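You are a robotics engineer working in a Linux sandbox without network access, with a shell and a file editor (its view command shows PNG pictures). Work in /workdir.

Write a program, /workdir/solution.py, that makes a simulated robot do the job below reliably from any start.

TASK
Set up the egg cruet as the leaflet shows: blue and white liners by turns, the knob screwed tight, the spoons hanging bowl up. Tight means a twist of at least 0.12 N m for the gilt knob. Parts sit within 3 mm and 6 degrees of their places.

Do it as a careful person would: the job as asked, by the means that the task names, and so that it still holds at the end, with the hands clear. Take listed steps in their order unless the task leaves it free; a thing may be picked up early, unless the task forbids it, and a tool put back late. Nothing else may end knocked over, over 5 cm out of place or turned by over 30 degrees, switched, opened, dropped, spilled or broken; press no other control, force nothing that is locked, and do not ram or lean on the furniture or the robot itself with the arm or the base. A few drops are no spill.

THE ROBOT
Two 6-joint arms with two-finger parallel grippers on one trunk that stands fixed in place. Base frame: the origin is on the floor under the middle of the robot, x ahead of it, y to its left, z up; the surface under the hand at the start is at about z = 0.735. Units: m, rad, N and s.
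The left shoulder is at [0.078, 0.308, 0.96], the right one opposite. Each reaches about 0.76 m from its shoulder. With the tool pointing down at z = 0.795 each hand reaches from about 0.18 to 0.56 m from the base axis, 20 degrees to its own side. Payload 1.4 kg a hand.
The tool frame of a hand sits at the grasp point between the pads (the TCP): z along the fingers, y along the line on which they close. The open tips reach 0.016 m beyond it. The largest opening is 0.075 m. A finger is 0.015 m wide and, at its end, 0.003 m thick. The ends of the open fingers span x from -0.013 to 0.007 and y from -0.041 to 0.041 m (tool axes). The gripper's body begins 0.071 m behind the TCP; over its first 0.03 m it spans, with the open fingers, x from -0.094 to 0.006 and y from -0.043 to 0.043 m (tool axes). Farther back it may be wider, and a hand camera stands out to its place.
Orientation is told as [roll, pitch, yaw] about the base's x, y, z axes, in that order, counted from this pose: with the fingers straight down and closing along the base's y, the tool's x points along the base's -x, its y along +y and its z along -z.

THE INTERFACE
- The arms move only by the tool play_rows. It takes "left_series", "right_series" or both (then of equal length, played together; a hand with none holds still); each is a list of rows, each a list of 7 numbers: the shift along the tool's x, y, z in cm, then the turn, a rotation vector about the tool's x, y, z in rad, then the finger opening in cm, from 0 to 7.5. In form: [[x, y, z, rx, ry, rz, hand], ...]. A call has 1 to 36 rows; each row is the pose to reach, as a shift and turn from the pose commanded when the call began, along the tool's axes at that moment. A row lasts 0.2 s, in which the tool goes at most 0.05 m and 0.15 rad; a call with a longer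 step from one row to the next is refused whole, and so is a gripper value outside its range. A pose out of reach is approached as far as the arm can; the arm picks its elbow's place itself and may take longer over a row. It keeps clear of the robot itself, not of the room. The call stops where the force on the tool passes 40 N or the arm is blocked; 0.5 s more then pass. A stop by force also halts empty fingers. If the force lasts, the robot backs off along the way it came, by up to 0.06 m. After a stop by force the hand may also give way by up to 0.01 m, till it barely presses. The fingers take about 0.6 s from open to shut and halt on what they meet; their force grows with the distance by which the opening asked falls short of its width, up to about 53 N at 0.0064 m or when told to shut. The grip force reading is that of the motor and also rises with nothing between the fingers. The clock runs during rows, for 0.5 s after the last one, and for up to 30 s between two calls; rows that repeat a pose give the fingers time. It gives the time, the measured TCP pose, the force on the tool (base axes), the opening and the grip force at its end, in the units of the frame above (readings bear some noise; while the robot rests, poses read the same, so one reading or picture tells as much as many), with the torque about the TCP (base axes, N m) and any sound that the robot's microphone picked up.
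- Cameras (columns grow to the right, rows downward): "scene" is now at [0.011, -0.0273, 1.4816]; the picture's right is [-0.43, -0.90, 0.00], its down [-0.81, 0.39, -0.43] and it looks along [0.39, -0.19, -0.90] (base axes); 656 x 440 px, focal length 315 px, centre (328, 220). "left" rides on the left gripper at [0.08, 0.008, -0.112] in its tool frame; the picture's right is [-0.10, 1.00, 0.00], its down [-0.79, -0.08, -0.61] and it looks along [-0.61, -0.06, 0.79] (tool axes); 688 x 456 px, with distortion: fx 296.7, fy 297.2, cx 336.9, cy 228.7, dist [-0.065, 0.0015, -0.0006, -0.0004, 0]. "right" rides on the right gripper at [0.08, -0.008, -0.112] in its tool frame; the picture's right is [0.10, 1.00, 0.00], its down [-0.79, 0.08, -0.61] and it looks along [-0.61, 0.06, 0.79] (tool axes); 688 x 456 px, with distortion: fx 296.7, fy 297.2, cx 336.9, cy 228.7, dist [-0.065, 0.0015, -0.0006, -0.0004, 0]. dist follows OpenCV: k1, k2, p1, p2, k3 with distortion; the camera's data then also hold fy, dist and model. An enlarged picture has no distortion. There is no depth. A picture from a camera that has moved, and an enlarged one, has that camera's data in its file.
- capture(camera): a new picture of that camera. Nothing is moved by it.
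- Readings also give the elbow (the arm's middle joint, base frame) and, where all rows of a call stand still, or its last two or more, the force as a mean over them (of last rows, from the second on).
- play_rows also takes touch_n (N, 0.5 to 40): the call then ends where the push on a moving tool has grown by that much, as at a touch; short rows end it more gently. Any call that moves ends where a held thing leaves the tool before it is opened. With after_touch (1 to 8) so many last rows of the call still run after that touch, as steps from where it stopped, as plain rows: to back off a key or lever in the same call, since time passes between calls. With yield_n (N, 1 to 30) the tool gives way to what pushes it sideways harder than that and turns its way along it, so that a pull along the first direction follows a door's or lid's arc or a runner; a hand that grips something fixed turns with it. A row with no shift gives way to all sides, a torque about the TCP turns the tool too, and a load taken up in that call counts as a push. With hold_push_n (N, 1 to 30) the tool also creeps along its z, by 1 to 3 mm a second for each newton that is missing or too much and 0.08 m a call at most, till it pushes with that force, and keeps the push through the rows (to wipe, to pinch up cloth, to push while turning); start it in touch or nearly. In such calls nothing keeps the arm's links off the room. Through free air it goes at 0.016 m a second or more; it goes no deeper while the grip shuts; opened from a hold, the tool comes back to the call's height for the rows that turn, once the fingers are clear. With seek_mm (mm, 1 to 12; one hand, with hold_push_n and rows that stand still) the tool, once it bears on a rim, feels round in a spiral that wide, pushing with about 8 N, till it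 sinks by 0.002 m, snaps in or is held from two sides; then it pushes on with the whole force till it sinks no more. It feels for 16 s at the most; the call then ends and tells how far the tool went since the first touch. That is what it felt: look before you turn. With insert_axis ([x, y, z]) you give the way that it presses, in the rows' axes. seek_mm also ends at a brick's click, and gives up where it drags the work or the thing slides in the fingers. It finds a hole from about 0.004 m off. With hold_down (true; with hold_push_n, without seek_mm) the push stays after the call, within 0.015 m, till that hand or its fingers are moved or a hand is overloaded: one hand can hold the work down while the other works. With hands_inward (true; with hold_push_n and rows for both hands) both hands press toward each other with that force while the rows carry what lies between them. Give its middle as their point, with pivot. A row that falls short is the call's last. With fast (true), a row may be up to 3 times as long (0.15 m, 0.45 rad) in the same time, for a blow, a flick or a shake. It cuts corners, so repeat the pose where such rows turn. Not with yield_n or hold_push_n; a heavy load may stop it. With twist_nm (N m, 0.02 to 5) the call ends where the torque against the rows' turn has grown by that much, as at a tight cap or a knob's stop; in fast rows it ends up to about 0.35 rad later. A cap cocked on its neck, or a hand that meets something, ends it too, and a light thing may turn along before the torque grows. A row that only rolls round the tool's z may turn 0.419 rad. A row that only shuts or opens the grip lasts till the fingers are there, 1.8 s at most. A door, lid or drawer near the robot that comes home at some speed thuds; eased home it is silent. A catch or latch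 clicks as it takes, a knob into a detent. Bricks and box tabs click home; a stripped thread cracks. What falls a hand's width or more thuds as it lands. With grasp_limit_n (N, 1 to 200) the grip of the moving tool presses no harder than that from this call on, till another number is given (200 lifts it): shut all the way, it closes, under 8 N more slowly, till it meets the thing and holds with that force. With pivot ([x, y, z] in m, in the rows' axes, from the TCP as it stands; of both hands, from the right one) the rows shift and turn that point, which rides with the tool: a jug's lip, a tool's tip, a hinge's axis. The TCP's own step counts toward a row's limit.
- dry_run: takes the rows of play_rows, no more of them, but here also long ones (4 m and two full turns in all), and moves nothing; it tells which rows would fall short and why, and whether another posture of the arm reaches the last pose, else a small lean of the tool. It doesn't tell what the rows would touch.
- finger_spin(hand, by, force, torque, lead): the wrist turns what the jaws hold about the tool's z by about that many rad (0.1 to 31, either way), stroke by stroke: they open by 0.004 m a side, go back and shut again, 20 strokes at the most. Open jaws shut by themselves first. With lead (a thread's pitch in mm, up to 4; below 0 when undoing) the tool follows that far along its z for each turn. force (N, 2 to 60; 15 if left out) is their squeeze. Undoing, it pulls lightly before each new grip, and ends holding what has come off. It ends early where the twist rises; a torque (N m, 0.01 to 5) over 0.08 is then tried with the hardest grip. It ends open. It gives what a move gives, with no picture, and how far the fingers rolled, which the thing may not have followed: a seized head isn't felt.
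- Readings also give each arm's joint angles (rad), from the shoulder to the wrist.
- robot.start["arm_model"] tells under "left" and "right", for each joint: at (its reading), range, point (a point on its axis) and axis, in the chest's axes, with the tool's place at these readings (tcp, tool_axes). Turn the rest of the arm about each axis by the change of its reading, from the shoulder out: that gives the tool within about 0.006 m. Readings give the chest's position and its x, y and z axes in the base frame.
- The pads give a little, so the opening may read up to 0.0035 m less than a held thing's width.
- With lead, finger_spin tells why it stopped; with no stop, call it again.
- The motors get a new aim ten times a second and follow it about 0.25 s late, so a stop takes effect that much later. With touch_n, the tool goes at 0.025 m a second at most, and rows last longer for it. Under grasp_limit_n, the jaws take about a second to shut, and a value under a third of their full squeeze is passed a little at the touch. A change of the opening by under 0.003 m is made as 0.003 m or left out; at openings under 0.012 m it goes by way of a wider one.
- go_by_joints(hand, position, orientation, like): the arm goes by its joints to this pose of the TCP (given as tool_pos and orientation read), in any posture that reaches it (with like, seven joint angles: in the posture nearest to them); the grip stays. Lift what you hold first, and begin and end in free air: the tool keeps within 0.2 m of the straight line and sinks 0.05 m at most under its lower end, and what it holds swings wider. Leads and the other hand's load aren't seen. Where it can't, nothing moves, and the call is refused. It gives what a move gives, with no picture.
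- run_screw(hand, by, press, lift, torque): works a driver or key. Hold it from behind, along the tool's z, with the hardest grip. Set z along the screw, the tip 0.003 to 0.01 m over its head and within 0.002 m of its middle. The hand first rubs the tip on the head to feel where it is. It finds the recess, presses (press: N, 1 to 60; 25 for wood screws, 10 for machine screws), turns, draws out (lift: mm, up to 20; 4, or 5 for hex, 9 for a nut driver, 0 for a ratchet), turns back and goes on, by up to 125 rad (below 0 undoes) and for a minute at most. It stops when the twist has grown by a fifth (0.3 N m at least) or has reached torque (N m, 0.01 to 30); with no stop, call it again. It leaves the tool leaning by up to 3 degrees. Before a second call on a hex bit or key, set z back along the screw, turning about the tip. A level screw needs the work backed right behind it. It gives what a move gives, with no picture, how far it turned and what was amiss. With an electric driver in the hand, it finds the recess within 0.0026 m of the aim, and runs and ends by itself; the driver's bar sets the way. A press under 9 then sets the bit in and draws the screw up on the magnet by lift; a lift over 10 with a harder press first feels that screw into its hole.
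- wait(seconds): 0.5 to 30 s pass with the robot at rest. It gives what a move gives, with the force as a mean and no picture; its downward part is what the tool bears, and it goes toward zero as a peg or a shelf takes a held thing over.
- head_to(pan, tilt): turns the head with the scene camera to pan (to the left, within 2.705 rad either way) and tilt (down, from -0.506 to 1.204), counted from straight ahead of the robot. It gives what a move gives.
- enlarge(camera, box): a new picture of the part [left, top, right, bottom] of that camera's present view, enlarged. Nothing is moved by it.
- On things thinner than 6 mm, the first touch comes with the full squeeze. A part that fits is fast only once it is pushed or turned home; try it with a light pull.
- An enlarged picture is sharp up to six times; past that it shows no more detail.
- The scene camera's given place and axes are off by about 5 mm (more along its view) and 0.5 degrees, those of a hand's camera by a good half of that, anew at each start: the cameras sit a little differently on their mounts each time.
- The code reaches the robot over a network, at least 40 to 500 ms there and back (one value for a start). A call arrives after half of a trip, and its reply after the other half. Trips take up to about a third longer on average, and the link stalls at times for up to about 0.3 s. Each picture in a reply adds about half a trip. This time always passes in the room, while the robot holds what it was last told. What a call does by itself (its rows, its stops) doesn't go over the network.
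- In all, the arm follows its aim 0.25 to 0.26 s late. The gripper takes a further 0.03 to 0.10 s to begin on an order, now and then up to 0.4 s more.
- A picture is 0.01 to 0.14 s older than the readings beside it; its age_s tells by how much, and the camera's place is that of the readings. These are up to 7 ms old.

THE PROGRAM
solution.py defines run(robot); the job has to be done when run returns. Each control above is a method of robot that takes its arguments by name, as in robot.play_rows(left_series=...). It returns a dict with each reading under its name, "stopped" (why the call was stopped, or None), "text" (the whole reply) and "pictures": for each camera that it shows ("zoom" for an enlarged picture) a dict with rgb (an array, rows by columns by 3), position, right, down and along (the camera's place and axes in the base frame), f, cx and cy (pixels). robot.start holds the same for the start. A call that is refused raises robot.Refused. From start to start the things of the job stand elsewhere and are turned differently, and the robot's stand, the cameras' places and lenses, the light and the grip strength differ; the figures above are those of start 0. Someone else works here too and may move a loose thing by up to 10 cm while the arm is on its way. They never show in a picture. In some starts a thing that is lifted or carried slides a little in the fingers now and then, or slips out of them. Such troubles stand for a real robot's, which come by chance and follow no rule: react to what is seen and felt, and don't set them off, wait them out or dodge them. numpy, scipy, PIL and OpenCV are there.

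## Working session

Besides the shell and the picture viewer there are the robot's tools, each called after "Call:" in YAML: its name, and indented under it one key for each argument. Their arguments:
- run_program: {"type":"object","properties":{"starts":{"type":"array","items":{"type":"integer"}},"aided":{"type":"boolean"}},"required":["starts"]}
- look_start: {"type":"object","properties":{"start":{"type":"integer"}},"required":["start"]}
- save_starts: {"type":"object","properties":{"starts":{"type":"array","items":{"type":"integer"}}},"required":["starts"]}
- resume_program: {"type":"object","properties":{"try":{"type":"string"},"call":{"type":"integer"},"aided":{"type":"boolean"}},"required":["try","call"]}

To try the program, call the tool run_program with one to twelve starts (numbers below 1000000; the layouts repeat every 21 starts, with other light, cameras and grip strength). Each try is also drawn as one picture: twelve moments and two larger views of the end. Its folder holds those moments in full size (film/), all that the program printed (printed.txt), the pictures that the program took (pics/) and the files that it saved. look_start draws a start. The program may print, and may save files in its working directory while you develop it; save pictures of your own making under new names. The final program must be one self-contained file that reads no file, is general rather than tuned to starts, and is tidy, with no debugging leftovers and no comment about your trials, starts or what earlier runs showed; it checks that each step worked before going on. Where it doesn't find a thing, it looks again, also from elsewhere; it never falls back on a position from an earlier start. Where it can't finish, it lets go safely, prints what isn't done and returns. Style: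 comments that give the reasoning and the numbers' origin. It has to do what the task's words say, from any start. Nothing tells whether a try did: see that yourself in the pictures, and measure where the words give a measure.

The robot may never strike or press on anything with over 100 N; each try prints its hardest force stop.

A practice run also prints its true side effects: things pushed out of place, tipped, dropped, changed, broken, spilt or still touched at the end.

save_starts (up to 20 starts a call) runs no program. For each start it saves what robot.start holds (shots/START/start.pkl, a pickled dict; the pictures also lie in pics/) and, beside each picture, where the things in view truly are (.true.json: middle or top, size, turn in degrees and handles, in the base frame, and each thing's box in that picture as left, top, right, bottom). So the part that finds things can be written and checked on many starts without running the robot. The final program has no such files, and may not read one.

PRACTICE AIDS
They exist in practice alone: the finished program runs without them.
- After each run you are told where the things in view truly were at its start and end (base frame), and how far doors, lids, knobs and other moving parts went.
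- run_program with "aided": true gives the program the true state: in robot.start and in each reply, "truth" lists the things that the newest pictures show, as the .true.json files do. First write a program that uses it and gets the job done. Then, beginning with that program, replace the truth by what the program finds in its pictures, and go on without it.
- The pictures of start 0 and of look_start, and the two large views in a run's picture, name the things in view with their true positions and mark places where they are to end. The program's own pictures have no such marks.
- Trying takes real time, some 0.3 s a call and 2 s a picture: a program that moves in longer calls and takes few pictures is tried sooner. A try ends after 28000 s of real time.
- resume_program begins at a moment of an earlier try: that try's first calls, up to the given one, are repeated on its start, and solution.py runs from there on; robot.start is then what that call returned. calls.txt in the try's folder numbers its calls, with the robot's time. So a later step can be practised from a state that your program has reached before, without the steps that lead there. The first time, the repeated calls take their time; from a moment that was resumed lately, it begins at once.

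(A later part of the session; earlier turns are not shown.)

```bash
cd /workdir; cat src/g_job.py
```

```text
# ---------------------------------------------------------------- the job

def parking_pose(arm):
    """Beside its own shoulder, where the arm hides nothing of the table from the head."""
    return pose([0.12, 0.53 * arm.way, 0.97], leaning(1.3 * arm.way, 0.1))


class Job:
    PATIENCE = 8  # troubles in a row after which the job is given up

    def __init__(self, robot):
        self.robot, self.scene = robot, Scene(robot)
        self.arms = [Arm(robot, side) for side in ("left", "right")]
        self.planner = Planner(self.scene, self.arms)
        self.troubles, self.tight = 0, False
        self.sought = Counter()  # the parts that the hands have looked for in vain
        self.searches_left = 4  # each takes minutes, and more of them would show nothing new

    # ------------------------------------------------------------ seeing from the hand
    # The hand's place is sure to a few mm only. So each picture is also searched for the stand or the
    # rack. That gives `drift`, which takes poses from the scene to where this hand sees them.

    def hiding(self, arm, drift, *without):
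        return arm.solids + [(solid, drift @ T) for solid, T in solids(self.scene.things, *without)]

    def sight_host(self, arm, view, host, window, others=()):
        """The drift of the stand or the rack, with all that is on it."""
        shape, rest = self.scene.whole(host)
        tilt = min(0.07, 4 * window)
        guesses = host.pose @ spun(np.arange(-int(tilt / 0.03), int(tilt / 0.03) + 1) * 0.03)
        match = locate(view, shape, guesses, (window, window, 0.6 * window), doubt(window / 2, tilt),
                       rest + arm.solids + list(others))
        if match.score < LIKELY:
            raise Trouble(f"the {arm.side} hand can't make out the {host.shape.name}")
        return match.pose @ inv(host.pose)

    def sight_loose(self, arm, thing):
        """Where a part seems to be from the hand that hovers over it. The head has placed it to a
        cm. A spoon is too thin to tell its distance, so its tip is placed by the rack."""
        shape = thing.shape
        view = arm.look(carry(thing.pose, shape.cloud[::20]), 0.05 if thing.host else 0.025)
        drift, window, spread = np.eye(4), (0.018, 0.018, 0.012), doubt(0.008, 0.04)
        if thing.host:
            drift = self.sight_host(arm, view, thing.host, 0.015)
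            window, spread = [3 * MM] * 3, doubt(1 * MM, [0.03, 0.03, 0.15])
        elif thing.inspected:
            window, spread = (0.012, 0.012, 0.005), doubt(3 * MM, 0.04)
        match = locate_part(view, shape, [drift @ thing.pose], window, spread, self.hiding(arm, drift, thing))
        if match.score < LIKELY:
            self.scene.things.remove(thing)
            raise Trouble(f"the {shape.name} is not where it was")
        return match.pose

    def sight_load(self, arm, own, side=None):
        """How the part sits in the fingers, by the hand's own sight and perhaps one from the side. The
        pads keep it centred, but it may slide along them or swing about their middle; a wide search
        has to match clearly better to be believed."""
        shape, T = arm.load.shape, arm.tool @ arm.load.pose
        axes, pad = arm.tool[:3, :3], carry(arm.tool, PAD)
        tight = doubt([1.5 * MM, 0.7 * MM, 1.5 * MM], [0.02, 0.05, 0.03], axes, T[:3, 3] - pad)
        loose = doubt([4 * MM, 1 * MM, 4 * MM], [0.03, 0.1, 0.05], axes, T[:3, 3] - pad)
        shifts = lattice(1.5 * MM, 2 * MM, 0, 2 * MM) @ axes.T  # mirror images may mislead a single fit
        firm = max((fit([own], shape, shifted(T, shift), 1.2 * MM, T, tight) for shift in shifts),
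                   key=lambda match: match.score)
        swings = [swung(T, pad, a * DEG * axes[:, 1]) for a in range(-24, 25, 2 if shape is SPOON else 4)]
        slid = locate_part(own[0], shape, swings, [8 * MM] * 3, loose, own[1])
        match = slid if slid.score > firm.score + 0.08 else firm
        if match.score < 0.25:
            raise Trouble(f"the {shape.name} can't be made out in the fingers")
        if side:
            both = fit_across(own, side, shape, match.pose, loose)
            match = both if both.score > 0.17 else match  # a finger may be in the way
        arm.load.pose = inv(arm.tool) @ match.pose

    def look_at_stand(self, arm, shape, T, others=()):
        """A picture of a part at T and of the stand round about it, and the stand's drift."""
        marks = carry(self.scene.stand.pose, polar(0.09, np.arange(12) * 30 * DEG))
        view = arm.look(np.vstack([marks[flat(marks - T[:3, 3]) < 0.11], carry(T, shape.cloud[::20])]), 0.015)
        return view, self.sight_host(arm, view, self.scene.stand, 0.008, shape.at(T) + list(others))

    def sight_ring(self, arm, drift, others):
        """The seated ring has a mm or so and some degrees of play. Gives its pose as the hand sees it."""
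        ring, spoons = self.scene.seated(RING)[0], self.scene.seated(SPOON)
        view = arm.look(carry(drift @ ring.pose, RING.cloud[::20]), 0.005)
        hiding = self.hiding(arm, drift, ring, *spoons) + others
        spoons = [Thing(SPOON, drift @ spoon.pose) for spoon in spoons]
        match = locate_seated_ring(view, drift @ ring.pose, spoons, hiding)
        if match.score < LIKELY:
            raise Trouble(f"the {arm.side} hand can't make out the ring")
        return match.pose

    def sight_seat(self, arm, helper, goal):
        """Looks at the held part and its seat together, and gives `goal` as this hand sees it. The
        helper's picture is tied to this hand's by the stand, and then by the ring's middle."""
        shape, T, side = arm.load.shape, arm.tool @ arm.load.pose, None
        view, drift = self.look_at_stand(arm, shape, T)
        by_ring = shape in (KNOB, SPOON)
        ring = self.sight_ring(arm, drift, shape.at(T)) if by_ring else None
        if helper:
            seen = self.look_at_stand(helper, shape, T, arm.solids)[1]
            tie = drift @ inv(seen)
            if by_ring:
                seen = tie @ self.sight_ring(helper, seen, shape.at(T) + arm.solids)
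                tie = shifted(tie, (ring - seen)[:3, 3])
            closer = helper.look(carry(inv(tie) @ T, shape.cloud[::20]), 0.01)
            closer.camera = tie @ closer.camera
            side = closer, self.hiding(arm, drift) + helper.solids
        self.sight_load(arm, (view, self.hiding(arm, drift)), side)
        goal = drift @ goal
        if shape is SPOON:
            self.scene.turn_ring(inv(drift) @ ring)
            holes = carry(ring, [place[:3, 3] + 5 * MM * UP for place in HOLE_PLACES])
            return shifted(goal, min(holes - carry(goal, mouth(shape)), key=flat))
        return goal

    # ------------------------------------------------------------ finding the hand by the stand

    def viewpoints(self, arm, middle, slants, distances):
        """Tool poses, clear of all things, from which the camera sees `middle` at these slants from
        the upright, between or beyond the fingertips."""
        poses, headings = [], np.arange(24) * 15 * DEG
        for heading, pitch, slant, far in product(headings, range(0, 51, 10), slants, distances):
            if 8 < slant - pitch < 38:
                R = leaning(heading, pitch * DEG)
                eye = middle + far * polar(-np.sin(slant * DEG), heading, np.cos(slant * DEG))
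                poses.append(pose(eye - R @ arm.mount[:3, 3], R))
        poses = np.array(poses)
        q, reserve = arm.chain.inverse(poses)
        high = poses[:, 2, 3] > self.scene.middle[2] + 0.09
        poses = poses[high & (reserve > 0.01) & (np.abs(q[:, 5]) < 2)]
        return poses[self.planner.terrain_for(arm).room(poses, hand_cloud(75)) > 0.027]

    def tour(self, arm, middle, count, by_posture=False):
        """Takes the hand to places of the camera, or to postures, as unlike as may be, and yields at each.
        The highest comes first, since the hand's place may still be unsure."""
        arm.opening, terrain = 0.075, self.planner.terrain_for(arm)
        poses = self.viewpoints(arm, middle, (35, 45, 55), (0.27, 0.31, 0.35))
        traits = unit((poses @ arm.mount)[:, :3, 3] - middle)
        if by_posture:
            traits = arm.chain.inverse(poses)[0] * [1, 1, 1, 1, 1, 0.4]
        merits = 100 + poses[:, 2, 3]
        while count and merits.any():
            best = np.argmax(merits)
            apart = np.linalg.norm(traits - traits[best], axis=1)
            if arm.can_travel(poses[best], terrain):
                arm.travel(poses[best], terrain)
                count, merits = count - 1, np.minimum(merits, apart)
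                yield
            else:
                merits *= apart > 0.2

    def can_share(self, arm, helper, goal, depth):
        """Asks the robot whether the helper can go to its goal, and the arm then sink by `depth` beside
        it with a cm to spare."""
        way = helper.sketch(goal, self.planner.terrain_for(helper))
        nearer = 0.01 * unit((goal - arm.tool)[:3, 3] * [1, 1, 0])
        heights = np.linspace(0.02, -depth, 6)
        work = arm.chain.inverse([shifted(arm.aimed, nearer + z * UP) for z in heights])[0]
        reply = self.robot.dry_run(**{arm.side + "_series": arm.rows([*[arm.aim] * len(way), *work]),
                                      helper.side + "_series": helper.rows([*way, *[way[-1]] * len(work)])})
        return "fall short" not in reply["text"]

    def call_helper(self, arm, depth):
        """Brings the other hand, on its own side of this one, to where its camera sees the held part
        across this hand's line of sight. Gives that arm, or None if there is no such place."""
        helper, T = self.arms[arm is self.arms[0]], arm.tool @ arm.load.pose
        helper.opening, middle = 0.075, carry(T, 0.5 * arm.load.shape.middle)
        poses = self.viewpoints(helper, middle, (50, 60, 70), (0.28, 0.31, 0.35, 0.39, 0.43, 0.48))
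        wrist, elbow = carry(arm.tool, WRIST), np.array(arm.reply[arm.side + "_elbow"])
        limb = cKDTree(np.vstack([along(arm.tool[:3, 3], wrist, 0.02), along(wrist, elbow, 0.02)]))
        wrists = (poses @ pose(WRIST))[:, :3, 3]
        gaps = limb.query(np.linspace(poses[:, :3, 3], wrists, 8))[0].min(0)
        sights = (poses @ helper.mount)[:, :3, 3] - middle
        across = np.abs(unit(sights) @ arm.tool[:3, 1])
        merit = across / np.linalg.norm(sights, axis=1) ** 0.5
        merit *= (across > 0.35) & ((wrists - wrist)[:, 1] * helper.way > 0.15) & (gaps > 0.135)
        while merit.any():
            best = np.argmax(merit)
            with suppress(Trouble):
                if self.can_share(arm, helper, poses[best], depth):
                    break
            merit *= gaps > gaps[best] + 0.01
        else:
            return None
        helper.travel(poses[best], self.planner.terrain_for(helper))
        return helper

    def calibrate(self, arm):
        """Looks at the stand from several sides. The same pictures show the fingertips, which tell
        where the camera sits on the hand."""
        stand, views = self.scene.stand, []
        marks = carry(stand.pose, polar(0.078, np.arange(3) * 120 * DEG, 0.02))
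        for _ in self.tour(arm, stand.pose[:3, 3] + 0.02 * UP, 4, by_posture=True):
            tips = carry(arm.tool, box((-0.02, 0.01), (-0.045, 0.045), (0.016,)))
            window = 0.02 if views else 0.04
            views.append(arm.look(np.vstack([around(stand.pose, 0.105), tips]), window))
            arm.calibrate(carry(self.sight_host(arm, views[-1], stand, window), marks), marks)
        if not views:
            raise Trouble(f"the {arm.side} hand can't get a view of the stand")
        for view in views:
            view.camera = arm.mount
        lines, shifts = finger_lines(arm.width), lattice(1.5 * MM, 9 * MM, 9 * MM, 10 * MM)
        scores = sum(view.scan(lines, np.eye(4), shifts, 1.5 * MM) for view in views)
        fingers = fit([(view, []) for view in views], lines, pose(shifts[np.argmax(scores)]),
                      2 * MM, np.eye(4), doubt(4 * MM, 0.002))
        arm.seen_tcp = carry(inv(arm.mount), fingers.pose[:3, 3])
        arm.calibrate()

    def inspect(self, shapes, point):
        """The head can't tell how the small knob rests, nor a fallen part. So a hand looks at the point
        from three sides, for any of the shapes."""
        arm, sights, is_free = self.arms[int(point[1] < 0)], [], self.scene.free_test()
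        for _ in self.tour(arm, point, 3):
            view = arm.look([point], 0.095 if SPOON in shapes else 0.055)
            sights.append((view, self.hiding(arm, np.eye(4))))
        found = [(match.score, Thing(shape, match.pose)) for shape in shapes if sights
                 for match in locate_all_round(sights, shape, point, is_free)]
        if not found:
            self.scene.mirages.append(Thing(shapes[0], pose(point - shapes[0].middle)))
            raise Trouble(f"no {shapes[0].name} is where one seemed to be")
        thing = max(found, key=lambda pair: pair[0])[1]
        thing.inspected = True
        self.scene.things.append(thing)

    def look_round(self):
        """Searches with the hands' cameras, from several sides, for what the head does not find."""
        self.searches_left -= 1
        for arm in self.arms if self.searches_left >= 0 else ():
            for middle in self.scene.middle + [[0.08, 0.27 * arm.way, 0], [0.05, 0, 0]]:
                for _ in self.tour(arm, middle, 3):
                    view = arm.look(around(pose(middle), 0.2))
                    self.scene.search(view, arm.look, middle, (0.2, 0.2), 3, arm.solids)
                    if not self.scene.missing():
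                        self.sought = Counter()
                        return
            self.park(arm)
        self.sought, self.scene.mirages = self.scene.missing(), []

    # ------------------------------------------------------------ taking and setting down

    def take(self, plan):
        """Hovers, looks, comes down, grips and lifts the part clear."""
        arm, thing, shape, handling = plan.arm, plan.thing, plan.thing.shape, HANDLING[plan.thing.shape]
        depth = self.planner.place_of(thing).entry
        arm.opening = max(handling.widths) + JAW_PLAY
        arm.travel(shifted(thing.pose @ plan.grip, HOVER * UP), self.planner.terrain())
        seen = self.sight_loose(arm, thing)
        grasp = aligned(seen, thing.pose) @ plan.grip
        arm.sink(shifted(grasp, 0.5 * HOVER * UP))
        if arm.lower(grasp) > 6 * MM:
            raise Trouble(f"the fingers met something on their way down to the {shape.name}")
        arm.jaws(0, grasp_limit_n=handling.squeeze)
        self.scene.things.remove(thing)
        if not any(0.5 * width < arm.width < width + 4 * MM for width in handling.widths):
            raise Trouble(f"the {shape.name} is not between the fingers")
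        held = inv(arm.tool) @ seen
        if shape is SPOON and arm.width < 7 * MM:  # the bowl has turned into line with the pads
            held = held @ spun(wrap(np.arctan2(held[1, 1], held[1, 0]), np.pi))[0]
        held[1, 3] -= carry(held @ plan.grip, PAD)[1]  # the jaws have centred it
        arm.load, arm.load_width = Thing(shape, held), arm.width
        arm.rise(max(depth + 0.02, HOVER), 0.005)

    def best_goal(self, arm, places):
        """The place and the part's pose there that suit the hand best as it now holds the part."""
        options = []
        for place in places:
            goals, terrain = place.pose @ TURNS, self.planner.terrain_at(place.pose)
            costs = pose_costs(arm, arm.width, goals @ inv(arm.load.pose), place.entry, terrain, 0)
            costs += HANDLING[arm.load.shape].setting[0]
            options += [(cost, place, goal) for cost, goal in zip(costs, goals) if np.isfinite(cost)]
        return min(options, key=lambda option: option[0])[1:] if options else (None, None)

    def line_up(self, arm, helper, place, goal, aside):
        """Brings the part to 4 mm over the seat's mouth, by two looks at both of them; `aside` shifts
        it along the line of sight. Gives the tool's pose with the part seated."""
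        for gap in (10 * MM, 6 * MM):
            target = self.sight_seat(arm, helper, goal)
            target = shifted(target, aside * unit((target - arm.tool @ arm.mount)[:3, 3] * [1, 1, 0]))
            tool = target @ inv(arm.load.pose)
            if np.linalg.norm(difference(tool, arm.tool)[3:]) > 12 * DEG:
                raise Trouble(f"the {arm.load.shape.name} has turned in the fingers")
            arm.sink(shifted(tool, (place.entry + gap) * UP), 0.003)
        for gap in (5 * MM, 4 * MM):  # the joints' friction leaves a miss that they can read
            if flat((arm.tool @ arm.load.pose - target)[:3, 3]) > 0.8 * MM:
                arm.sink(shifted(tool, (place.entry + gap) * UP), 0.003)
        return tool

    def insert(self, arm, helper, place, goal, tool):
        """One try to bring the part home, and 1.5 mm beyond so that it bears. A spoon first goes in by
        10 mm only, and the cameras make sure that its stem is in the hole. At the end it is led to
        where the hole belongs, which draws the ring back if that has turned."""
        depth = min(place.entry, 20 * MM)
        if arm.load.shape is SPOON:
            if arm.lower(shifted(tool, (place.entry - 10 * MM) * UP)) > 6 * MM:
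                return False
            target = self.sight_seat(arm, helper, goal)
            if flat(carry(inv(arm.tool @ arm.load.pose) @ target, mouth(SPOON))) > 4 * MM:
                return False
            tool = target @ inv(arm.load.pose)
        home = arm.lower(shifted(tool, -1.5 * MM * UP)) - 1.5 * MM < max(0.5 * depth, 4 * MM)
        if home and arm.load.shape is SPOON and abs(self.scene.play) > 2 * DEG:
            back = self.scene.stand.pose @ place.seat.place - self.scene.pose_on(place.seat)
            arm.sink(shifted(tool, 1.3 * back[:3, 3]), 0.002)
        return home

    def seat(self, arm, places):
        """Sets the held part on one of the seats and sees that it sits. The knob and the spoons fit too
        closely for one camera. Any part that has missed its seat, or seems to have slid in the fingers,
        gets the second one too."""
        shape, (place, goal) = arm.load.shape, self.best_goal(arm, places)
        if place is None:
            raise Trouble(f"the {shape.name} is held so that it can't be brought to its place")
        above = shifted(goal, (place.entry + 0.018) * UP)
        arm.travel(above @ inv(arm.load.pose), self.planner.terrain())
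        # Pictures tell distance worst, so later tries go farther and nearer. A pitched hand gives way
        # forward when its load bears; what fits closely is aimed short, so that this slides it in.
        helper, asides = None, (np.array([0, 0, 1.7, -1.7]) - 1.2 * (shape in (KNOB, SPOON))) * MM
        for k, aside in enumerate(asides):
            if not helper and (k or shape in (KNOB, SPOON)):
                helper = self.call_helper(arm, place.entry + 0.02)
            held, tool = arm.load.pose, self.line_up(arm, helper, place, goal, aside)
            doubtful = not (k or helper) and np.linalg.norm(difference(arm.load.pose, held)[:3]) > 3.5 * MM
            if not doubtful and self.insert(arm, helper, place, goal, tool):
                break
            arm.rise((above - arm.tool @ arm.load.pose)[2, 3])
        else:
            raise Trouble(f"the {shape.name} does not go onto its seat")
        self.let_go(arm)
        view, drift = self.look_at_stand(arm, shape, goal)
        if shape is SPOON:
            self.scene.turn_ring(inv(drift) @ self.sight_ring(arm, drift, shape.at(drift @ goal)))
        match = locate_seated(view, shape, drift @ aligned(self.scene.pose_on(place.seat), goal),
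                              self.hiding(arm, drift))
        if match.score < 0.3 or not self.scene.enter(place.seat, inv(drift) @ match.pose):
            raise Trouble(f"the {shape.name} does not sit as it should")

    def put_down(self, arm, places=()):
        """Sets the held part on the mat, where the next survey finds it. If it can't be laid flat, it
        is set down as slanted as the hand allows."""
        place, goal = self.best_goal(arm, places)
        for tilt in (LYING, 70 * DEG, 50 * DEG, 30 * DEG):
            if place is None:
                place, goal = self.best_goal(arm, self.planner.spare_places(arm.load.shape, tilt))
        if place is None:
            raise Trouble(f"the {arm.load.shape.name} can't be put down anywhere")
        arm.travel(shifted(goal @ inv(arm.load.pose), 0.025 * UP), self.planner.terrain())
        with suppress(Trouble):  # if it can't be made out, the mat is still felt
            view = arm.look(carry(arm.tool @ arm.load.pose, arm.load.shape.cloud[::20]), 0.015)
            self.sight_load(arm, (view, arm.solids))
        arm.lower(shifted(goal @ inv(arm.load.pose), -3 * MM * UP))
        self.let_go(arm)

    def let_go(self, arm):
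        arm.load = None
        arm.jaws(max(arm.width + JAW_PLAY, arm.opening))
        arm.rise(HOVER)

    def move_a_part(self, seats):
        """A part that a trouble has left in a hand gets two more tries, and is then taken anew."""
        for arm in self.arms:
            if arm.load:
                seats = [seat for seat in seats if seat.shape is arm.load.shape]
                return self.seat(arm, self.planner.places(seats)) if self.troubles < 3 else self.put_down(arm)
        if self.scene.missing() - self.sought:  # a part that isn't seen may get knocked over
            for point in self.scene.traces:
                if all(flat(point - mirage.middle) > 0.02 for mirage in self.scene.mirages):
                    return self.inspect(list(self.scene.missing()), point)
            return self.look_round()
        for thing in self.scene.loose(*(seat.shape for seat in seats)):
            if thing.doubtful:
                self.scene.things.remove(thing)
                return self.inspect([thing.shape], thing.middle)
        plan = self.planner.next_move(seats, 0.3 * max(self.troubles - 1, 0))
        self.take(plan)
        (self.seat if plan.place.seat else self.put_down)(plan.arm, [plan.place])

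    # ------------------------------------------------------------ screwing

    def grip_knob(self, arm, knob, grip):
        """Looks how high the knob is now and takes hold of it, so lightly that the pads slip at little
        over 0.1 N m. Gives its pose as the hand sees it."""
        view, drift = self.look_at_stand(arm, KNOB, knob.pose)
        match = locate_on_post(view, drift @ knob.pose, self.hiding(arm, drift, knob))
        if match.score > LIKELY:
            knob.pose = shifted(knob.pose, (inv(drift) @ match.pose - knob.pose)[2, 3] * UP)
        if arm.lower(drift @ knob.pose @ grip) > 6 * MM:
            raise Trouble("the fingers met something on their way down to the knob")
        arm.jaws(0, grasp_limit_n=12)
        if arm.width < 0.7 * KNOB_WIDTH:
            self.scene.things.remove(knob)
            raise Trouble("the knob is not on the post")
        return drift @ knob.pose

    def draw_tight(self, arm, axis, grip):
        """Turns on in steps of 7 degrees; the grip limits the twist by slipping, and gets firmer only
        while that is too small. 0.12 N m are asked for. The joints' friction adds up to 0.07 to the
        reading and now and then more, so two readings in a row have to show enough."""
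        squeeze, enough = 22, 0
        for k in range(6):
            arm.jaws(0, grasp_limit_n=squeeze)
            arm.swing(axis, grip, -7 * DEG * (k + np.array([0.5, 1])))
            twist = self.robot.wait(seconds=1)[arm.side + "_torque"][2]
            enough = enough + 1 if twist > 0.19 else 0
            if enough == 2:
                return True
            squeeze += 5 * (0.08 < twist < 0.24)
        return False

    def tighten(self):
        """Runs the knob down its six turns (6 mm) of thread, stroke by stroke, and draws it tight where
        the twist rises. Higher up such a rise is the wrist's friction or a crossed thread."""
        knob = self.scene.seated(KNOB)[0]
        arm, grip, sweep = self.planner.stroke(knob)
        arm.opening = KNOB_WIDTH + JAW_PLAY
        arm.travel(shifted(knob.pose @ grip, HOVER * UP), self.planner.terrain())
        met, turned, depths = False, 0.0, []
        while turned < 9 * 2 * np.pi and not self.tight:
            axis = self.grip_knob(arm, knob, grip)
            depths.append((self.scene.pose_on(knob.seat) - knob.pose)[2, 3])
            if np.median(depths[-3:]) > 3 * MM and (met or turned > 7 * 2 * np.pi):
                met, self.tight = False, self.draw_tight(arm, axis, grip)
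            else:
                met = bool(arm.swing(axis, grip, np.linspace(0, -sweep, 30), twist_nm=0.1))
            angle = wrap(yaw_of(inv(axis) @ arm.tool @ inv(grip)) + np.pi / 2) - np.pi / 2
            turned += max(-angle, 1.0)
            arm.jaws(KNOB_WIDTH + JAW_PLAY)
            if not self.tight:
                arm.swing(axis, grip, np.linspace(angle, 0, 30))
        arm.rise(HOVER)
        if not self.tight:
            raise Trouble("the knob does not get tight")

    # ------------------------------------------------------------ the whole

    def park(self, arm):
        """Gets the hand out of the head's sight. After a trouble it first comes straight up and clear."""
        if np.linalg.norm(difference(arm.aimed, parking_pose(arm))) < 0.15:
            return
        if self.troubles and arm.load:
            points = carry(arm.tool @ arm.load.pose, arm.load.shape.cloud)
            arm.rise(self.planner.terrain().depth(points) + 0.02)
        elif self.troubles:
            self.let_go(arm)
        arm.travel(parking_pose(arm), self.planner.terrain_for(arm))
        if not arm.load and np.abs(arm.q - arm.aim).max() > 0.03:  # three times what friction leaves:
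            arm.aim, arm.lead = arm.q, 0.0  # the robot counts its rows from another pose than was thought

    def park_both(self):
        """The arm that came last leaves first; if it can't, the other one makes way."""
        earlier, later = sorted(self.arms, key=lambda arm: arm.came_at)
        with suppress(Trouble):
            self.park(later)
        self.park(earlier)
        self.park(later)

    def persist(self, action, done, limit=4 * len(SEATS)):
        """Repeats the action, each time after a fresh look over the table, until it is done."""
        lost = False
        for _ in range(limit):
            try:
                if lost:
                    lost = False
                    self.look_round()
                self.park_both()
                if self.scene.rack:
                    self.scene.in_hand = [arm.load.shape for arm in self.arms if arm.load]
                    self.scene.survey()
                if done():
                    return
                action()
                self.troubles = 0
            except (Trouble, self.robot.Refused) as trouble:
                self.troubles, lost = self.troubles + 1, isinstance(trouble, NotFound)
                if self.troubles >= self.PATIENCE:
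                    raise
                print(f"Trying again: {trouble}.")
        raise Trouble("it does not get any further")

    def work(self):
        """One move of the leaflet's first step that isn't done, which may be one that has come undone."""
        for seats in STEPS:
            if self.scene.open_seats(seats):
                return self.move_a_part(self.scene.open_seats(seats))
            if seats[0].shape is KNOB and not self.tight:
                return self.tighten()

    def prepare(self):
        self.persist(self.scene.find_fixtures, lambda: self.scene.rack)
        for arm in self.arms:
            self.persist(lambda: self.calibrate(arm), lambda: arm.seen_tcp is not None)

    def give_up(self, reason):
        """Puts down what is held, clears the hands away and tells what is left to do."""
        for arm in self.arms:
            with suppress(Trouble, self.robot.Refused):
                if arm.load:
                    self.put_down(arm)
            with suppress(Trouble, self.robot.Refused):
                self.park(arm)
        left = Counter(seat.shape.name for seat in self.scene.open_seats(SEATS))
        print(f"Not finished: {reason}.")
        print("Not in place:", ", ".join(f"{count} x {name}" for name, count in left.items()) or "nothing")
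        if not self.tight:
            print("The knob is not screwed tight.")

    def run(self):
        try:
            self.prepare()
            self.persist(self.work, lambda: self.tight and not self.scene.open_seats(SEATS))
        except (Trouble, self.robot.Refused) as trouble:
            self.give_up(trouble)
        else:
            print("The cruet is set up.")


def run(robot):
    Job(robot).run()
```

View /workdir/start0/pics/000_scene.png

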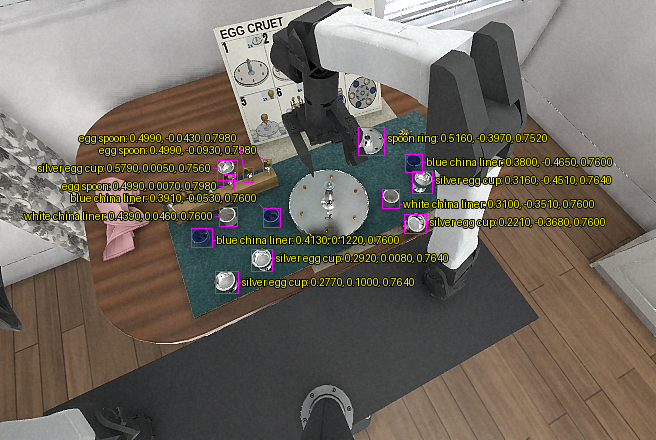

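```bash
cd /workdir; ls pics | grep -i -E "leaf|lf" ; ls runs | tail -8; ls runs/032_start21 ; cat ends.py
```

```text
031_start3
031_start4
032_start21
032_start22
032_start23
032_start26
032_start27
032_start35
calls.txt
film
film.png
insp357.pkl
insp385.pkl
insp493.pkl
lag.pkl
log.txt
pics
printed.txt
rec.pkl
solution.py
import sys,glob,cv2,numpy as np
ims=[]
for d in sorted(glob.glob('runs/%s_*'%sys.argv[1])):
    fs=sorted(glob.glob(d+'/pics/*.png'),key=lambda f:int(f.split('/')[-1].split('_')[0]))
    import json
    for f in fs[::-1]:
        j=json.load(open(f[:-4]+'.json')); im=cv2.imread(f)
        if j['f']>1000 and j['position'][2]>1.3: break
    im=cv2.resize(im,(656,440))[:,108:548]; cv2.putText(im,d.split('_')[-1],(5,22),0,0.7,(0,255,255),2); ims.append(im)
while len(ims)%3: ims.append(ims[0]*0)
cv2.imwrite('pics/e.png',np.vstack([np.hstack(ims[i:i+3]) for i in range(0,len(ims),3)]))
```

```bash
cd /workdir; cat src/a_core.py src/b_shapes.py
```

```text
"""Sets up the egg cruet in the leaflet's order: six cups on the stand's pegs, blue and white liners in
them by turns, the spoon ring on the post, the knob screwed tight on top, six spoons bowl up in the ring.

Things are found by fitting the outlines of simple solids to the pictures' edges. Before each move the
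head looks over the table, so whatever was moved or has fallen is dealt with where it is now. The arms'
readings are off by more than the parts' play, so each hand first finds its own errors by the stand, and
then lines up every part with its seat by sight. Each step is checked; one that has failed raises
Trouble, and the job goes on from a fresh look.

Units are m, rad and N unless a comment says otherwise.
"""
from collections import Counter, namedtuple
from contextlib import suppress
from copy import copy
from functools import cache, cached_property
from itertools import product

import cv2
import numpy as np
from scipy.linalg import eigvalsh
from scipy.ndimage import maximum_filter
from scipy.optimize import least_squares, linear_sum_assignment
from scipy.spatial import ConvexHull, cKDTree
from scipy.spatial.transform import Rotation

MM = 1e-3
DEG = np.pi / 180
UP = np.array([0.0, 0.0, 1.0])
FINGERS_DOWN = np.diag([-1.0, 1.0, -1.0])  # the tool's axes at orientation [0, 0, 0]


class Trouble(Exception):
    """A step did not work out; the text says what was seen or felt."""


class NotFound(Trouble):
    """A part that is needed has not been seen anywhere."""


# ---------------------------------------------------------------- poses (4 x 4 matrices)

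def pose(position=(0, 0, 0), rotation=np.eye(3)):
    T = np.eye(4)
    T[:3, :3], T[:3, 3] = rotation, position
    return T


def turn(rotvec):
    return Rotation.from_rotvec(np.array(rotvec, float)).as_matrix()


def rotvec(R):
    return Rotation.from_matrix(np.array(R)).as_rotvec()


def inv(T):
    return np.linalg.inv(T)


def carry(T, points):
    """The points of a frame, told in the frame that T is told in."""
    return np.asarray(points) @ T[:3, :3].T + T[:3, 3]


def shifted(T, shift):
    return pose(T[:3, 3] + shift, T[:3, :3])


def nudged(T, change):
    """T after a shift change[:3] and a turn change[3:] about its own origin, in outer axes."""
    return pose(T[:3, 3] + change[:3], turn(change[3:]) @ T[:3, :3])


def swung(T, point, rotvec_):
    """T turned about an axis through the point, in outer axes."""
    return pose(point, turn(rotvec_)) @ shifted(T, -point)


def difference(A, B):
    """The change by which nudged(B, change) is A."""
    return np.r_[A[:3, 3] - B[:3, 3], rotvec(A[:3, :3] @ B[:3, :3].T)]


def tilt_of(T):
    return float(np.arccos(np.clip(T[2, 2], -1, 1)))


def yaw_of(T):
    return float(np.arctan2(T[1, 0], T[0, 0]))


def wrap(angle, period=2 * np.pi):
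    return (angle + period / 2) % period - period / 2


def leaning(yaw, pitch):
    """Tool axes that close level, face along yaw and point that way by pitch."""
    return turn(yaw * UP) @ turn([0, -pitch, 0]) @ FINGERS_DOWN


def aligned(T, like):
    """T turned about its own axis to the turn that `like` has."""
    return T @ spun(yaw_of(inv(T) @ like))[0]


def polar(radius, angle, z=0.0):
    return np.stack(np.broadcast_arrays(radius * np.cos(angle), radius * np.sin(angle), z), -1)


def flat(vector):
    return np.linalg.norm(np.asarray(vector)[..., :2], axis=-1)


def unit(vector):
    return vector / np.linalg.norm(vector, axis=-1, keepdims=True)


def spun(angles):
    """Poses turned about z by each of the angles."""
    T = np.tile(np.eye(4), (np.size(angles), 1, 1))
    T[:, :3, :3] = turn(np.outer(angles, UP))
    return T


def angle_about(axis, u, v):
    """The turn about the axis that brings u into line with v."""
    return np.arctan2(np.cross(u, v) @ axis, np.sum(u * v, -1) - (u @ axis) * (v @ axis))


# ---------------------------------------------------------------- the arm's kinematics

class Chain:
    """One arm as robot.start["arm_model"] gives it; works on many postures at once. The joints are
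    a swivel, three parallel hinges, a side hinge and a roll whose axis meets that of the last."""

    JOINTS = [0, 1, 3, 4, 5, 6]  # the third of the seven listed joints does not move

    def __init__(self, start, side, offsets=0.0, footing=np.eye(4)):
        model = start["arm_model"][side]
        chest = footing @ pose(start["chest position"], np.array(start["chest axes"]).T)
        self.zero = np.array(model["at"])[self.JOINTS] - offsets
        self.low, self.high = np.array(model["range"])[self.JOINTS].T
        self.points = carry(chest, np.array(model["point"])[self.JOINTS])
        axes = np.array(model["axis"])[self.JOINTS] @ chest[:3, :3].T
        self.axes = axes / np.linalg.norm(axes, axis=1, keepdims=True)
        self.tool = chest @ pose(model["tcp"], turn(rotvec(np.array(model["tool_axes"]).T)))

    def forward(self, q):
        q = np.atleast_2d(q)
        T = np.tile(np.eye(4), (len(q), 1, 1))
        for axis, point, angle in zip(self.axes, self.points, (q - self.zero).T):
            joint = np.tile(np.eye(4), (len(q), 1, 1))
            joint[:, :3, :3] = turn(angle[:, None] * axis)
            joint[:, :3, 3] = point - joint[:, :3, :3] @ point
            T = T @ joint
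        return T @ self.tool

    def postures(self, goals, spare=0.0):
        """The elbow-up posture for each goal, with the arm at least `spare` (m) short of being straight,
        and how much farther it might reach."""
        swivel, hinge, _, _, side, roll = self.axes
        base, shoulder, elbow, wrist, on_side, on_roll = self.points
        centre = on_roll + roll * ((on_side - on_roll) @ roll)
        motion = np.reshape(goals, (-1, 4, 4)) @ inv(self.tool)
        moved = motion[:, :3, :3] @ centre + motion[:, :3, 3]
        q0 = angle_about(swivel, np.cross(hinge, UP), moved - base)
        back = turn(-q0[:, None] * swivel)
        R, moved = back @ motion[:, :3, :3], (back @ (moved - base)[..., None])[..., 0] + base
        # Only the side hinge can take the roll axis out of the plane of the three hinges.
        way = np.sign(np.cross(side, roll) @ hinge)
        q4 = way * (np.arcsin(np.clip(R @ roll @ hinge, -1, 1)) - np.arcsin(roll @ hinge))
        bent = turn(q4[:, None] * side)
        pitch = angle_about(hinge, bent @ roll, R @ roll)
        q5 = angle_about(roll, hinge @ R, hinge @ bent)
        span = moved - turn(pitch[:, None] * hinge) @ (centre - wrist) - shoulder
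        upper, lower = (np.linalg.norm(np.cross(v, hinge)) for v in (elbow - shoulder, wrist - elbow))
        distance = np.linalg.norm(np.cross(span, hinge), axis=1)
        longest = upper + lower - spare
        cosine = (np.minimum(distance, longest) ** 2 - upper ** 2 - lower ** 2) / (2 * upper * lower)
        bend = np.arccos(np.clip(cosine, -1, 1)) - angle_about(hinge, elbow - shoulder, wrist - elbow)
        q1 = angle_about(hinge, elbow - shoulder + turn(bend[:, None] * hinge) @ (wrist - elbow), span)
        q = self.zero + np.c_[q0, q1, bend, pitch - q1 - bend, q4, q5]
        return wrap(q - (self.low + self.high) / 2) + (self.low + self.high) / 2, longest - distance

    def inverse(self, goals):
        """The posture for each goal, or the nearest one that the joints allow, and the reserve (m) to
        the end of reach or of a joint's range (below 0: the goal is missed)."""
        q, farther = self.postures(goals, 4 * MM)  # the joints get too quick where the arm is straight
        low, high = self.low + 0.02, np.tile(self.high - 0.02, (len(q), 1))
        # Unless the hand is rolled aside, its camera meets the forearm before the wrist's range ends.
        high[:, 3] = np.minimum(high[:, 3], 1.36 + 0.25 * q[:, 5] ** 2)
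        to_stop = 0.15 * np.minimum(q - low, high - q).min(1)  # 0.15 m: about the hand's length
        return np.clip(q, low, high), np.minimum(farther, to_stop)


# ---------------------------------------------------------------- solids that shapes are made of

PLAIN, GILT, DARK = range(3)  # an edge is any change of colour, the end of gilt or the end of black


def along(a, b, spacing):
    """The middles of equal stretches from a to b, none longer than spacing."""
    count = int(np.ceil(np.linalg.norm(b - a) / spacing))
    return a + (np.arange(count)[:, None] + 0.5) / count * (b - a)


class Lathe:
    """A turned solid. Its section is listed as (r, z) in mm, from the axis round the outside and
    back. Pictures show the circles of the corners `rims`, the sides of the faces `flanks`, and the
    corners `contours` where they are on the silhouette. Gilt solids show their whole silhouette. The
    faces `undersides` mirror the table, and so have sides to be seen only while the solid lies."""

    CELL = 0.2 * MM

    def __init__(self, section, rims=(), flanks=(), contours=None, undersides=(), tint=PLAIN):
        self.section, self.undersides, self.tint = np.array(section, float) * MM, undersides, tint
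        run = np.diff(self.section, axis=0)
        self.normals = run[:, ::-1] * [1, -1] / np.linalg.norm(run, axis=1, keepdims=True)
        self.rims, self.flanks = rims, range(len(run)) if tint == GILT else flanks
        self.contours = contours or range(1, len(run) if tint == GILT else 0)
        self.low, self.high = self.section[:, 1].min(), self.section[:, 1].max()
        self.radius = self.section[:, 0].max()
        cells = np.round((self.section - [0, self.low]) / self.CELL).astype(np.int32)
        self.filled = cv2.fillPoly(np.zeros(cells.max(0)[::-1] + 2, np.uint8), [cells], 1)

    def surface(self, spacing):
        rings = np.vstack([along(a, b, spacing) for a, b in zip(self.section, self.section[1:])]
                          + [self.section])
        return np.vstack([polar(r, np.linspace(0, 2 * np.pi, int(7 * r / spacing) + 2), z)
                          for r, z in rings])

    def edges(self, eye, spacing, lying):
        """Points on the edges seen from eye, the edges' directions and the outward normals."""
        bearing, found = np.arctan2(eye[1], eye[0]), [np.zeros((0, 9))]
        for i in (*self.rims, *self.contours):
            (r, z), faces = self.section[i], self.normals[[i - 1, i % len(self.normals)]]
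            count = int(np.clip(2 * np.pi * r / spacing, 16, 160))
            angle = bearing + np.arange(count) * 2 * np.pi / count
            if i in self.contours:  # on the silhouette one face is turned to the eye, one away
                front = [np.sum(polar(a, angle, b) * (eye - polar(r, angle, z)), 1) > 0
                         for a, b in faces]
                angle = angle[front[0] != front[1]]
            out = faces.sum(0) / np.linalg.norm(faces.sum(0))
            found.append(np.c_[polar(r, angle, z), polar(1, angle + np.pi / 2),
                               polar(out[0], angle, out[1])])
        for i in (*self.flanks, *self.undersides * lying):
            a, b = self.normals[i]
            r, z = along(*self.section[i:i + 2], spacing).T
            cosine = (a * r + b * (z - eye[2])) / (a * flat(eye) + 1e-12)  # where sight grazes
            r, z, cosine = (v[np.abs(cosine) < 0.97] for v in (r, z, cosine))
            for angle in (bearing + np.arccos(cosine), bearing - np.arccos(cosine)):
                found.append(np.c_[polar(r, angle, z), polar(-b, angle, a), polar(a, angle, b)])
        return np.split(np.vstack(found), 3, axis=1)

    def hides(self, points, eye):
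        ray = eye - points
        with np.errstate(all="ignore"):  # the stretch of each ray inside the bounding cylinder
            ends = (np.array([[self.low], [self.high]]) - points[:, 2]) / ray[:, 2]
            middle = -np.sum(points[:, :2] * ray[:, :2], 1) / flat(ray) ** 2
            half = np.sqrt(middle ** 2 + (self.radius ** 2 - flat(points) ** 2) / flat(ray) ** 2)
            first = np.maximum(np.maximum(ends.min(0), middle - half), 0)
            last = np.minimum(np.minimum(ends.max(0), middle + half), 1)
        hidden = first < last
        steps = np.linspace(first[hidden], last[hidden], 40, axis=1)[..., None]
        inside = points[hidden, None] + steps * ray[hidden, None]
        hidden[hidden] = self.filled[np.round((inside[..., 2] - self.low) / self.CELL).astype(int),
                                     np.round(flat(inside) / self.CELL).astype(int)].any(1)
        return hidden


class Block:
    """A convex solid round the given corners (mm). Pictures show the `lines`: (from, to, outward)."""

    def __init__(self, corners, lines=(), tint=PLAIN):
        self.corners, self.tint = np.array(corners, float) * MM, tint
        self.hull = ConvexHull(self.corners)
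        self.lines = np.reshape(lines, (-1, 3, 3)) * [[MM], [MM], [1]]

    def surface(self, spacing):
        points = [self.corners]
        for a, b, c in self.corners[self.hull.simplices]:
            count = int(max(map(np.linalg.norm, (b - a, c - a, c - b))) / spacing) + 1
            i, j = np.tril_indices(count + 1)
            points.append(a + (np.outer(i, b - a) + np.outer(j, c - b)) / count)
        return np.vstack(points)

    def edges(self, eye, spacing, lying):
        found = [np.r_[point, b - a, out] for a, b, out in self.lines
                 for point in along(a, b, spacing)]
        return np.split(np.reshape(found, (-1, 9)), 3, axis=1)

    def hides(self, points, eye):
        normals, offsets = self.hull.equations[:, :3], self.hull.equations[:, 3]
        rise = (eye - points) @ normals.T + 1e-12
        crossing = -(points @ normals.T + offsets) / rise
        first = np.where(rise < 0, crossing, 0).max(1, initial=0)
        return first < np.where(rise > 0, crossing, 1).min(1, initial=1)


def box(xs, ys, zs):
    return [(x, y, z) for x in xs for y in ys for z in zs]


class Shape:
    """Solids, each with the (possibly stretching) transform that puts it in the shape's frame.
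    grain: how far the true outline may stray from theirs."""

    def __init__(self, name, pieces, grain=0.4 * MM):
        self.name, self.grain = name, grain
        self.pieces = [p if isinstance(p, tuple) else (p, np.eye(4)) for p in pieces]

    @cached_property
    def cloud(self):
        return self.surface(1.5 * MM)

    @cached_property
    def middle(self):
        return self.cloud.mean(0)

    def surface(self, spacing):
        points = np.vstack([carry(T, solid.surface(spacing)) for solid, T in self.pieces])
        return points[np.unique(np.round(points / (0.7 * spacing)), axis=0, return_index=True)[1]]

    def at(self, T):
        return [(solid, T @ place) for solid, place in self.pieces]


# ---------------------------------------------------------------- the things of the job
# All sizes are in mm, measured on pictures from several sides and rounded. Each thing's frame has
# its origin in the middle of its foot and z up its axis; the stand's origin is on top of its plate.

MAT, TABLE = -16 * MM, -24 * MM  # their heights, from the top of the plate
PEG_PLACES = [pose(polar(78 * MM, (30 + 60 * k) * DEG)) for k in range(6)]
HOLE_PLACES = list(spun(np.arange(6) * 60 * DEG) @ pose([-40 * MM, 0, 0]))  # x points inward

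PLATE = Lathe([(0, -16), (110.5, -16), (110.5, -8), (104, 1.2), (101, 0), (0, 0)], rims=[3])
POST = Lathe([(0, 0), (20, 0), (19, 3), (7, 13), (10, 35), (7, 72), (13, 83), (13, 85), (7, 85),
              (7, 91), (3, 91), (3, 101), (0, 101)])
PEG = Lathe([(0, 2), (3.5, 2), (3.5, 10.5), (2.5, 12), (0, 12)], contours=[2, 3], tint=GILT)
STAND = Shape("stand", [PLATE, POST] + [(PEG, place) for place in PEG_PLACES])

CUP = Shape("cup", [Lathe(
    [(0, 0), (18.2, 0), (18.2, 1.6), (10.5, 6), (7.5, 12), (7.5, 16.5), (13, 19), (18, 23),
     (21.6, 28), (21.6, 40.5), (22.6, 41.5), (22.6, 42.8), (19.4, 42.8), (19, 28), (0, 24)],
    rims=[2, 11, 12], flanks=[8], undersides=[2, 3, 4, 6, 7])])
LINER = Lathe([(0, 0), (17.2, 1.3), (17.9, 20.6), (20, 24.8), (20.6, 34.8), (18.2, 34.8), (16, 4),
               (0, 3)], rims=[1, 4, 5], flanks=[1, 2, 3])
BLUE_LINER, WHITE_LINER = Shape("blue liner", [LINER]), Shape("white liner", [LINER])

DISC = Lathe([(0, 0), (50, 0.9), (49.8, 5), (14, 5), (14, 18.8), (8.4, 18.8), (8.4, 6), (0, 6)],
             rims=[1, 2, 4, 5])
HOLE = Lathe([(0, 4), (3.4, 4), (3.4, 5), (0, 5)], rims=[2])
RING_DISC, RING_HOLES = Shape("ring", [DISC]), Shape("ring", [(HOLE, place) for place in HOLE_PLACES])
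RING = Shape("ring", RING_DISC.pieces + RING_HOLES.pieces)

BORE = Lathe([(0, 0), (3.4, 0), (3.4, 0.5), (0, 0.5)], rims=[1])
DOME = [(11.4, 17.9), (13.1, 21.3), (13.1, 32.6), (10.8, 36.6), (6.1, 39.1), (0, 40.7)]
KNOB = Shape("knob", [BORE, Lathe([(0, 0), (7, 0), (7.6, 0.9), (7.6, 13.9), *DOME], tint=GILT)],
             grain=0.9 * MM)  # it is fluted
# On the post the knob's stem stands before its own mirror image, so only the head has an outline.
KNOB_HEAD = Shape("knob", [Lathe([(0, 17.9), *DOME], tint=GILT)], KNOB.grain)

# The tip mirrors whatever lies behind it, so the outline is that of the stem and the collar.
HANDLE = Lathe([(0, 0), (2.4, 3.6), (2.4, 7.6), (2.15, 12), (2.15, 72), (6.25, 72), (6.25, 74),
                (2.55, 77.2), (2.55, 80.6), (0, 80.6)], rims=[6, 7], flanks=[1, 2, 3], contours=[5])
BOWL = Lathe([(0, 0), (3.9, 0.5), (7.2, 1.6), (9.4, 2.8), (11, 3.9), (11, 4.5), (0, 4.5)], tint=GILT)
SPOON = Shape("spoon", [HANDLE, (BOWL, pose(np.array([2.2, 0, 95.3]) * MM,  # a dish drawn out long
                                            [[0, 0, -1], [0, 1, 0], [1.43, 0, 0]]))])
BOWL_POINTS = SPOON.cloud[SPOON.cloud[:, 2] > 81 * MM]  # only these are gilt


def border(corners):
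    """The sides of a flat face as lines of a Block."""
    corners = np.array(corners, float)
    return [(a, b, a + b - 2 * corners.mean(0)) for a, b in zip(corners, np.roll(corners, 1, 0))]


SLOT_PLACES = [pose([0, (k - 2.5) * 50 * MM, 0]) for k in range(6)]
RACK = Shape("rack", [Block(
    box((-14, 14), (-139, 139), (0, 46)),
    border([(-14, -139, 46), (-14, 139, 46), (14, 139, 46), (14, -139, 46)])
    + [((-14, -139, 0), (-14, 139, 0), (-1, 0, 0))])]
    + [(HOLE, shifted(place, 41 * MM * UP)) for place in SLOT_PLACES])
FULL_RACK = Shape("rack", RACK.pieces + [piece for slot in SLOT_PLACES for piece in SPOON.at(slot)])
LEAFLET = Shape("leaflet", [(Block(
    box((0, 3), (-214, 214), (0, 303)),
    border([(0, -214, 0), (0, 214, 0), (0, 214, 303), (0, -214, 303)])),
    pose(rotation=turn([0, 40 * DEG, 0])))])

# The leaflet's steps, in its order. A seat is a pose on the stand and the depth over which the part
# slides onto it. The knob's seat is where its thread starts.
Seat = namedtuple("Seat", "shape place entry")
STEPS = [
    [Seat(CUP, place, 12 * MM) for place in PEG_PLACES],
    [Seat((BLUE_LINER, WHITE_LINER)[k % 2], shifted(place, 24 * MM * UP), 19 * MM)
     for k, place in enumerate(PEG_PLACES)],
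    [Seat(RING, pose(85 * MM * UP), 16 * MM)],
    [Seat(KNOB, pose(97 * MM * UP), 5 * MM)],
    [Seat(SPOON, shifted(place, 18 * MM * UP), 72 * MM) for place in HOLE_PLACES],
]
SEATS = sum(STEPS, [])
KIT = Counter(seat.shape for seat in SEATS)


# ---------------------------------------------------------------- the hand, in its tool frame

def finger(way):
    """One finger (way: 1 or -1 along y) with the jaws shut; its lines are the outline that the
    hand's camera sees round the tip."""
    corners = [(x, way * y, z) for z, back, thick in ((16, -5, 3), (0, -17, 5), (-12, -26, 7))
               for x in (back, 7) for y in (0, thick)]
    lines = [((3.6, 0, 14.9), (-5.5, 0, 14.4), (0, -1, 0)), ((-5.5, 0, 14.4), (-24.7, 0, -10), (0, -1, 0)),
             ((5, 0.3, 16.7), (5, 2.3, 16.7), (0, 0, 1)), ((7, 2.4, 13), (7, 6.2, -8), (0, 1, 0))]
    root = [(x, way * y, z) for z, back, thick in ((-12, -26, 7), (-58, -82, 30))
            for x in (back, 6) for y in (0, thick)]
    speck = box((0, 1), (0, 1), (-90, -91))  # out of sight, so that nothing hides the lines
    return Block(corners), Block(root), Block(speck, np.array(lines) * [1, way, 1], DARK)


FINGERS = {way: finger(way) for way in (1, -1)}
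PALM = [Block(box((-94, 6), (-52, 52), (-100, -60))),
        (Lathe([(0, -260), (42, -260), (42, -190), (31, -170), (31, -100), (0, -100)]),
         pose([-44 * MM, 0, 0])),  # the gripper's motor and the wrist, round the roll axis
        Block(box((-15, 70), (-18, 18), (-138, -112))),  # the camera's bracket
        Block(box((62, 114), (-30, 30), (-146, -100)))]  # the camera, on either hand


@cache
def hand_shape(millimetres):
    """The hand with its jaws open by so many mm."""
    return Shape("hand", PALM + [(block, pose([0, way * millimetres * MM / 2, 0]))
                                 for way in FINGERS for block in FINGERS[way][:2]])


def finger_lines(opening):
    return Shape("fingers", [(FINGERS[way][2], pose([0, way * opening / 2, 0])) for way in FINGERS])


# The robot's own deck and the foot of an arm, in the base frame.
ARM_FOOT = Lathe([(0, 860), (48, 860), (48, 1000), (0, 1000)])
DECK = Shape("deck", [Block(box((-100, 165), (-420, 420), (850, 860)))]
             + [(ARM_FOOT, pose([0.06, y, 0])) for y in (0.3, -0.3)])
```

```bash
cd /workdir; ls -t pics | head -60 | tr '\n' ' '; echo; ls runs | head -20 | tr '\n' ' '; ls runs/001_start0/pics 2>/dev/null | head -20
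```

```text
e.png r.png r1.png r2.png a.png b.png c.png mont3.png mont2.png mont1.png mont0.png 
002_start1 003_start4 004_start4 005_start4 006_start4 007_start4 008_start0 008_start1 008_start11 008_start12 008_start14 008_start16 008_start17 008_start19 008_start2 008_start3 008_start5 008_start7 009_start0 009_start13 
```

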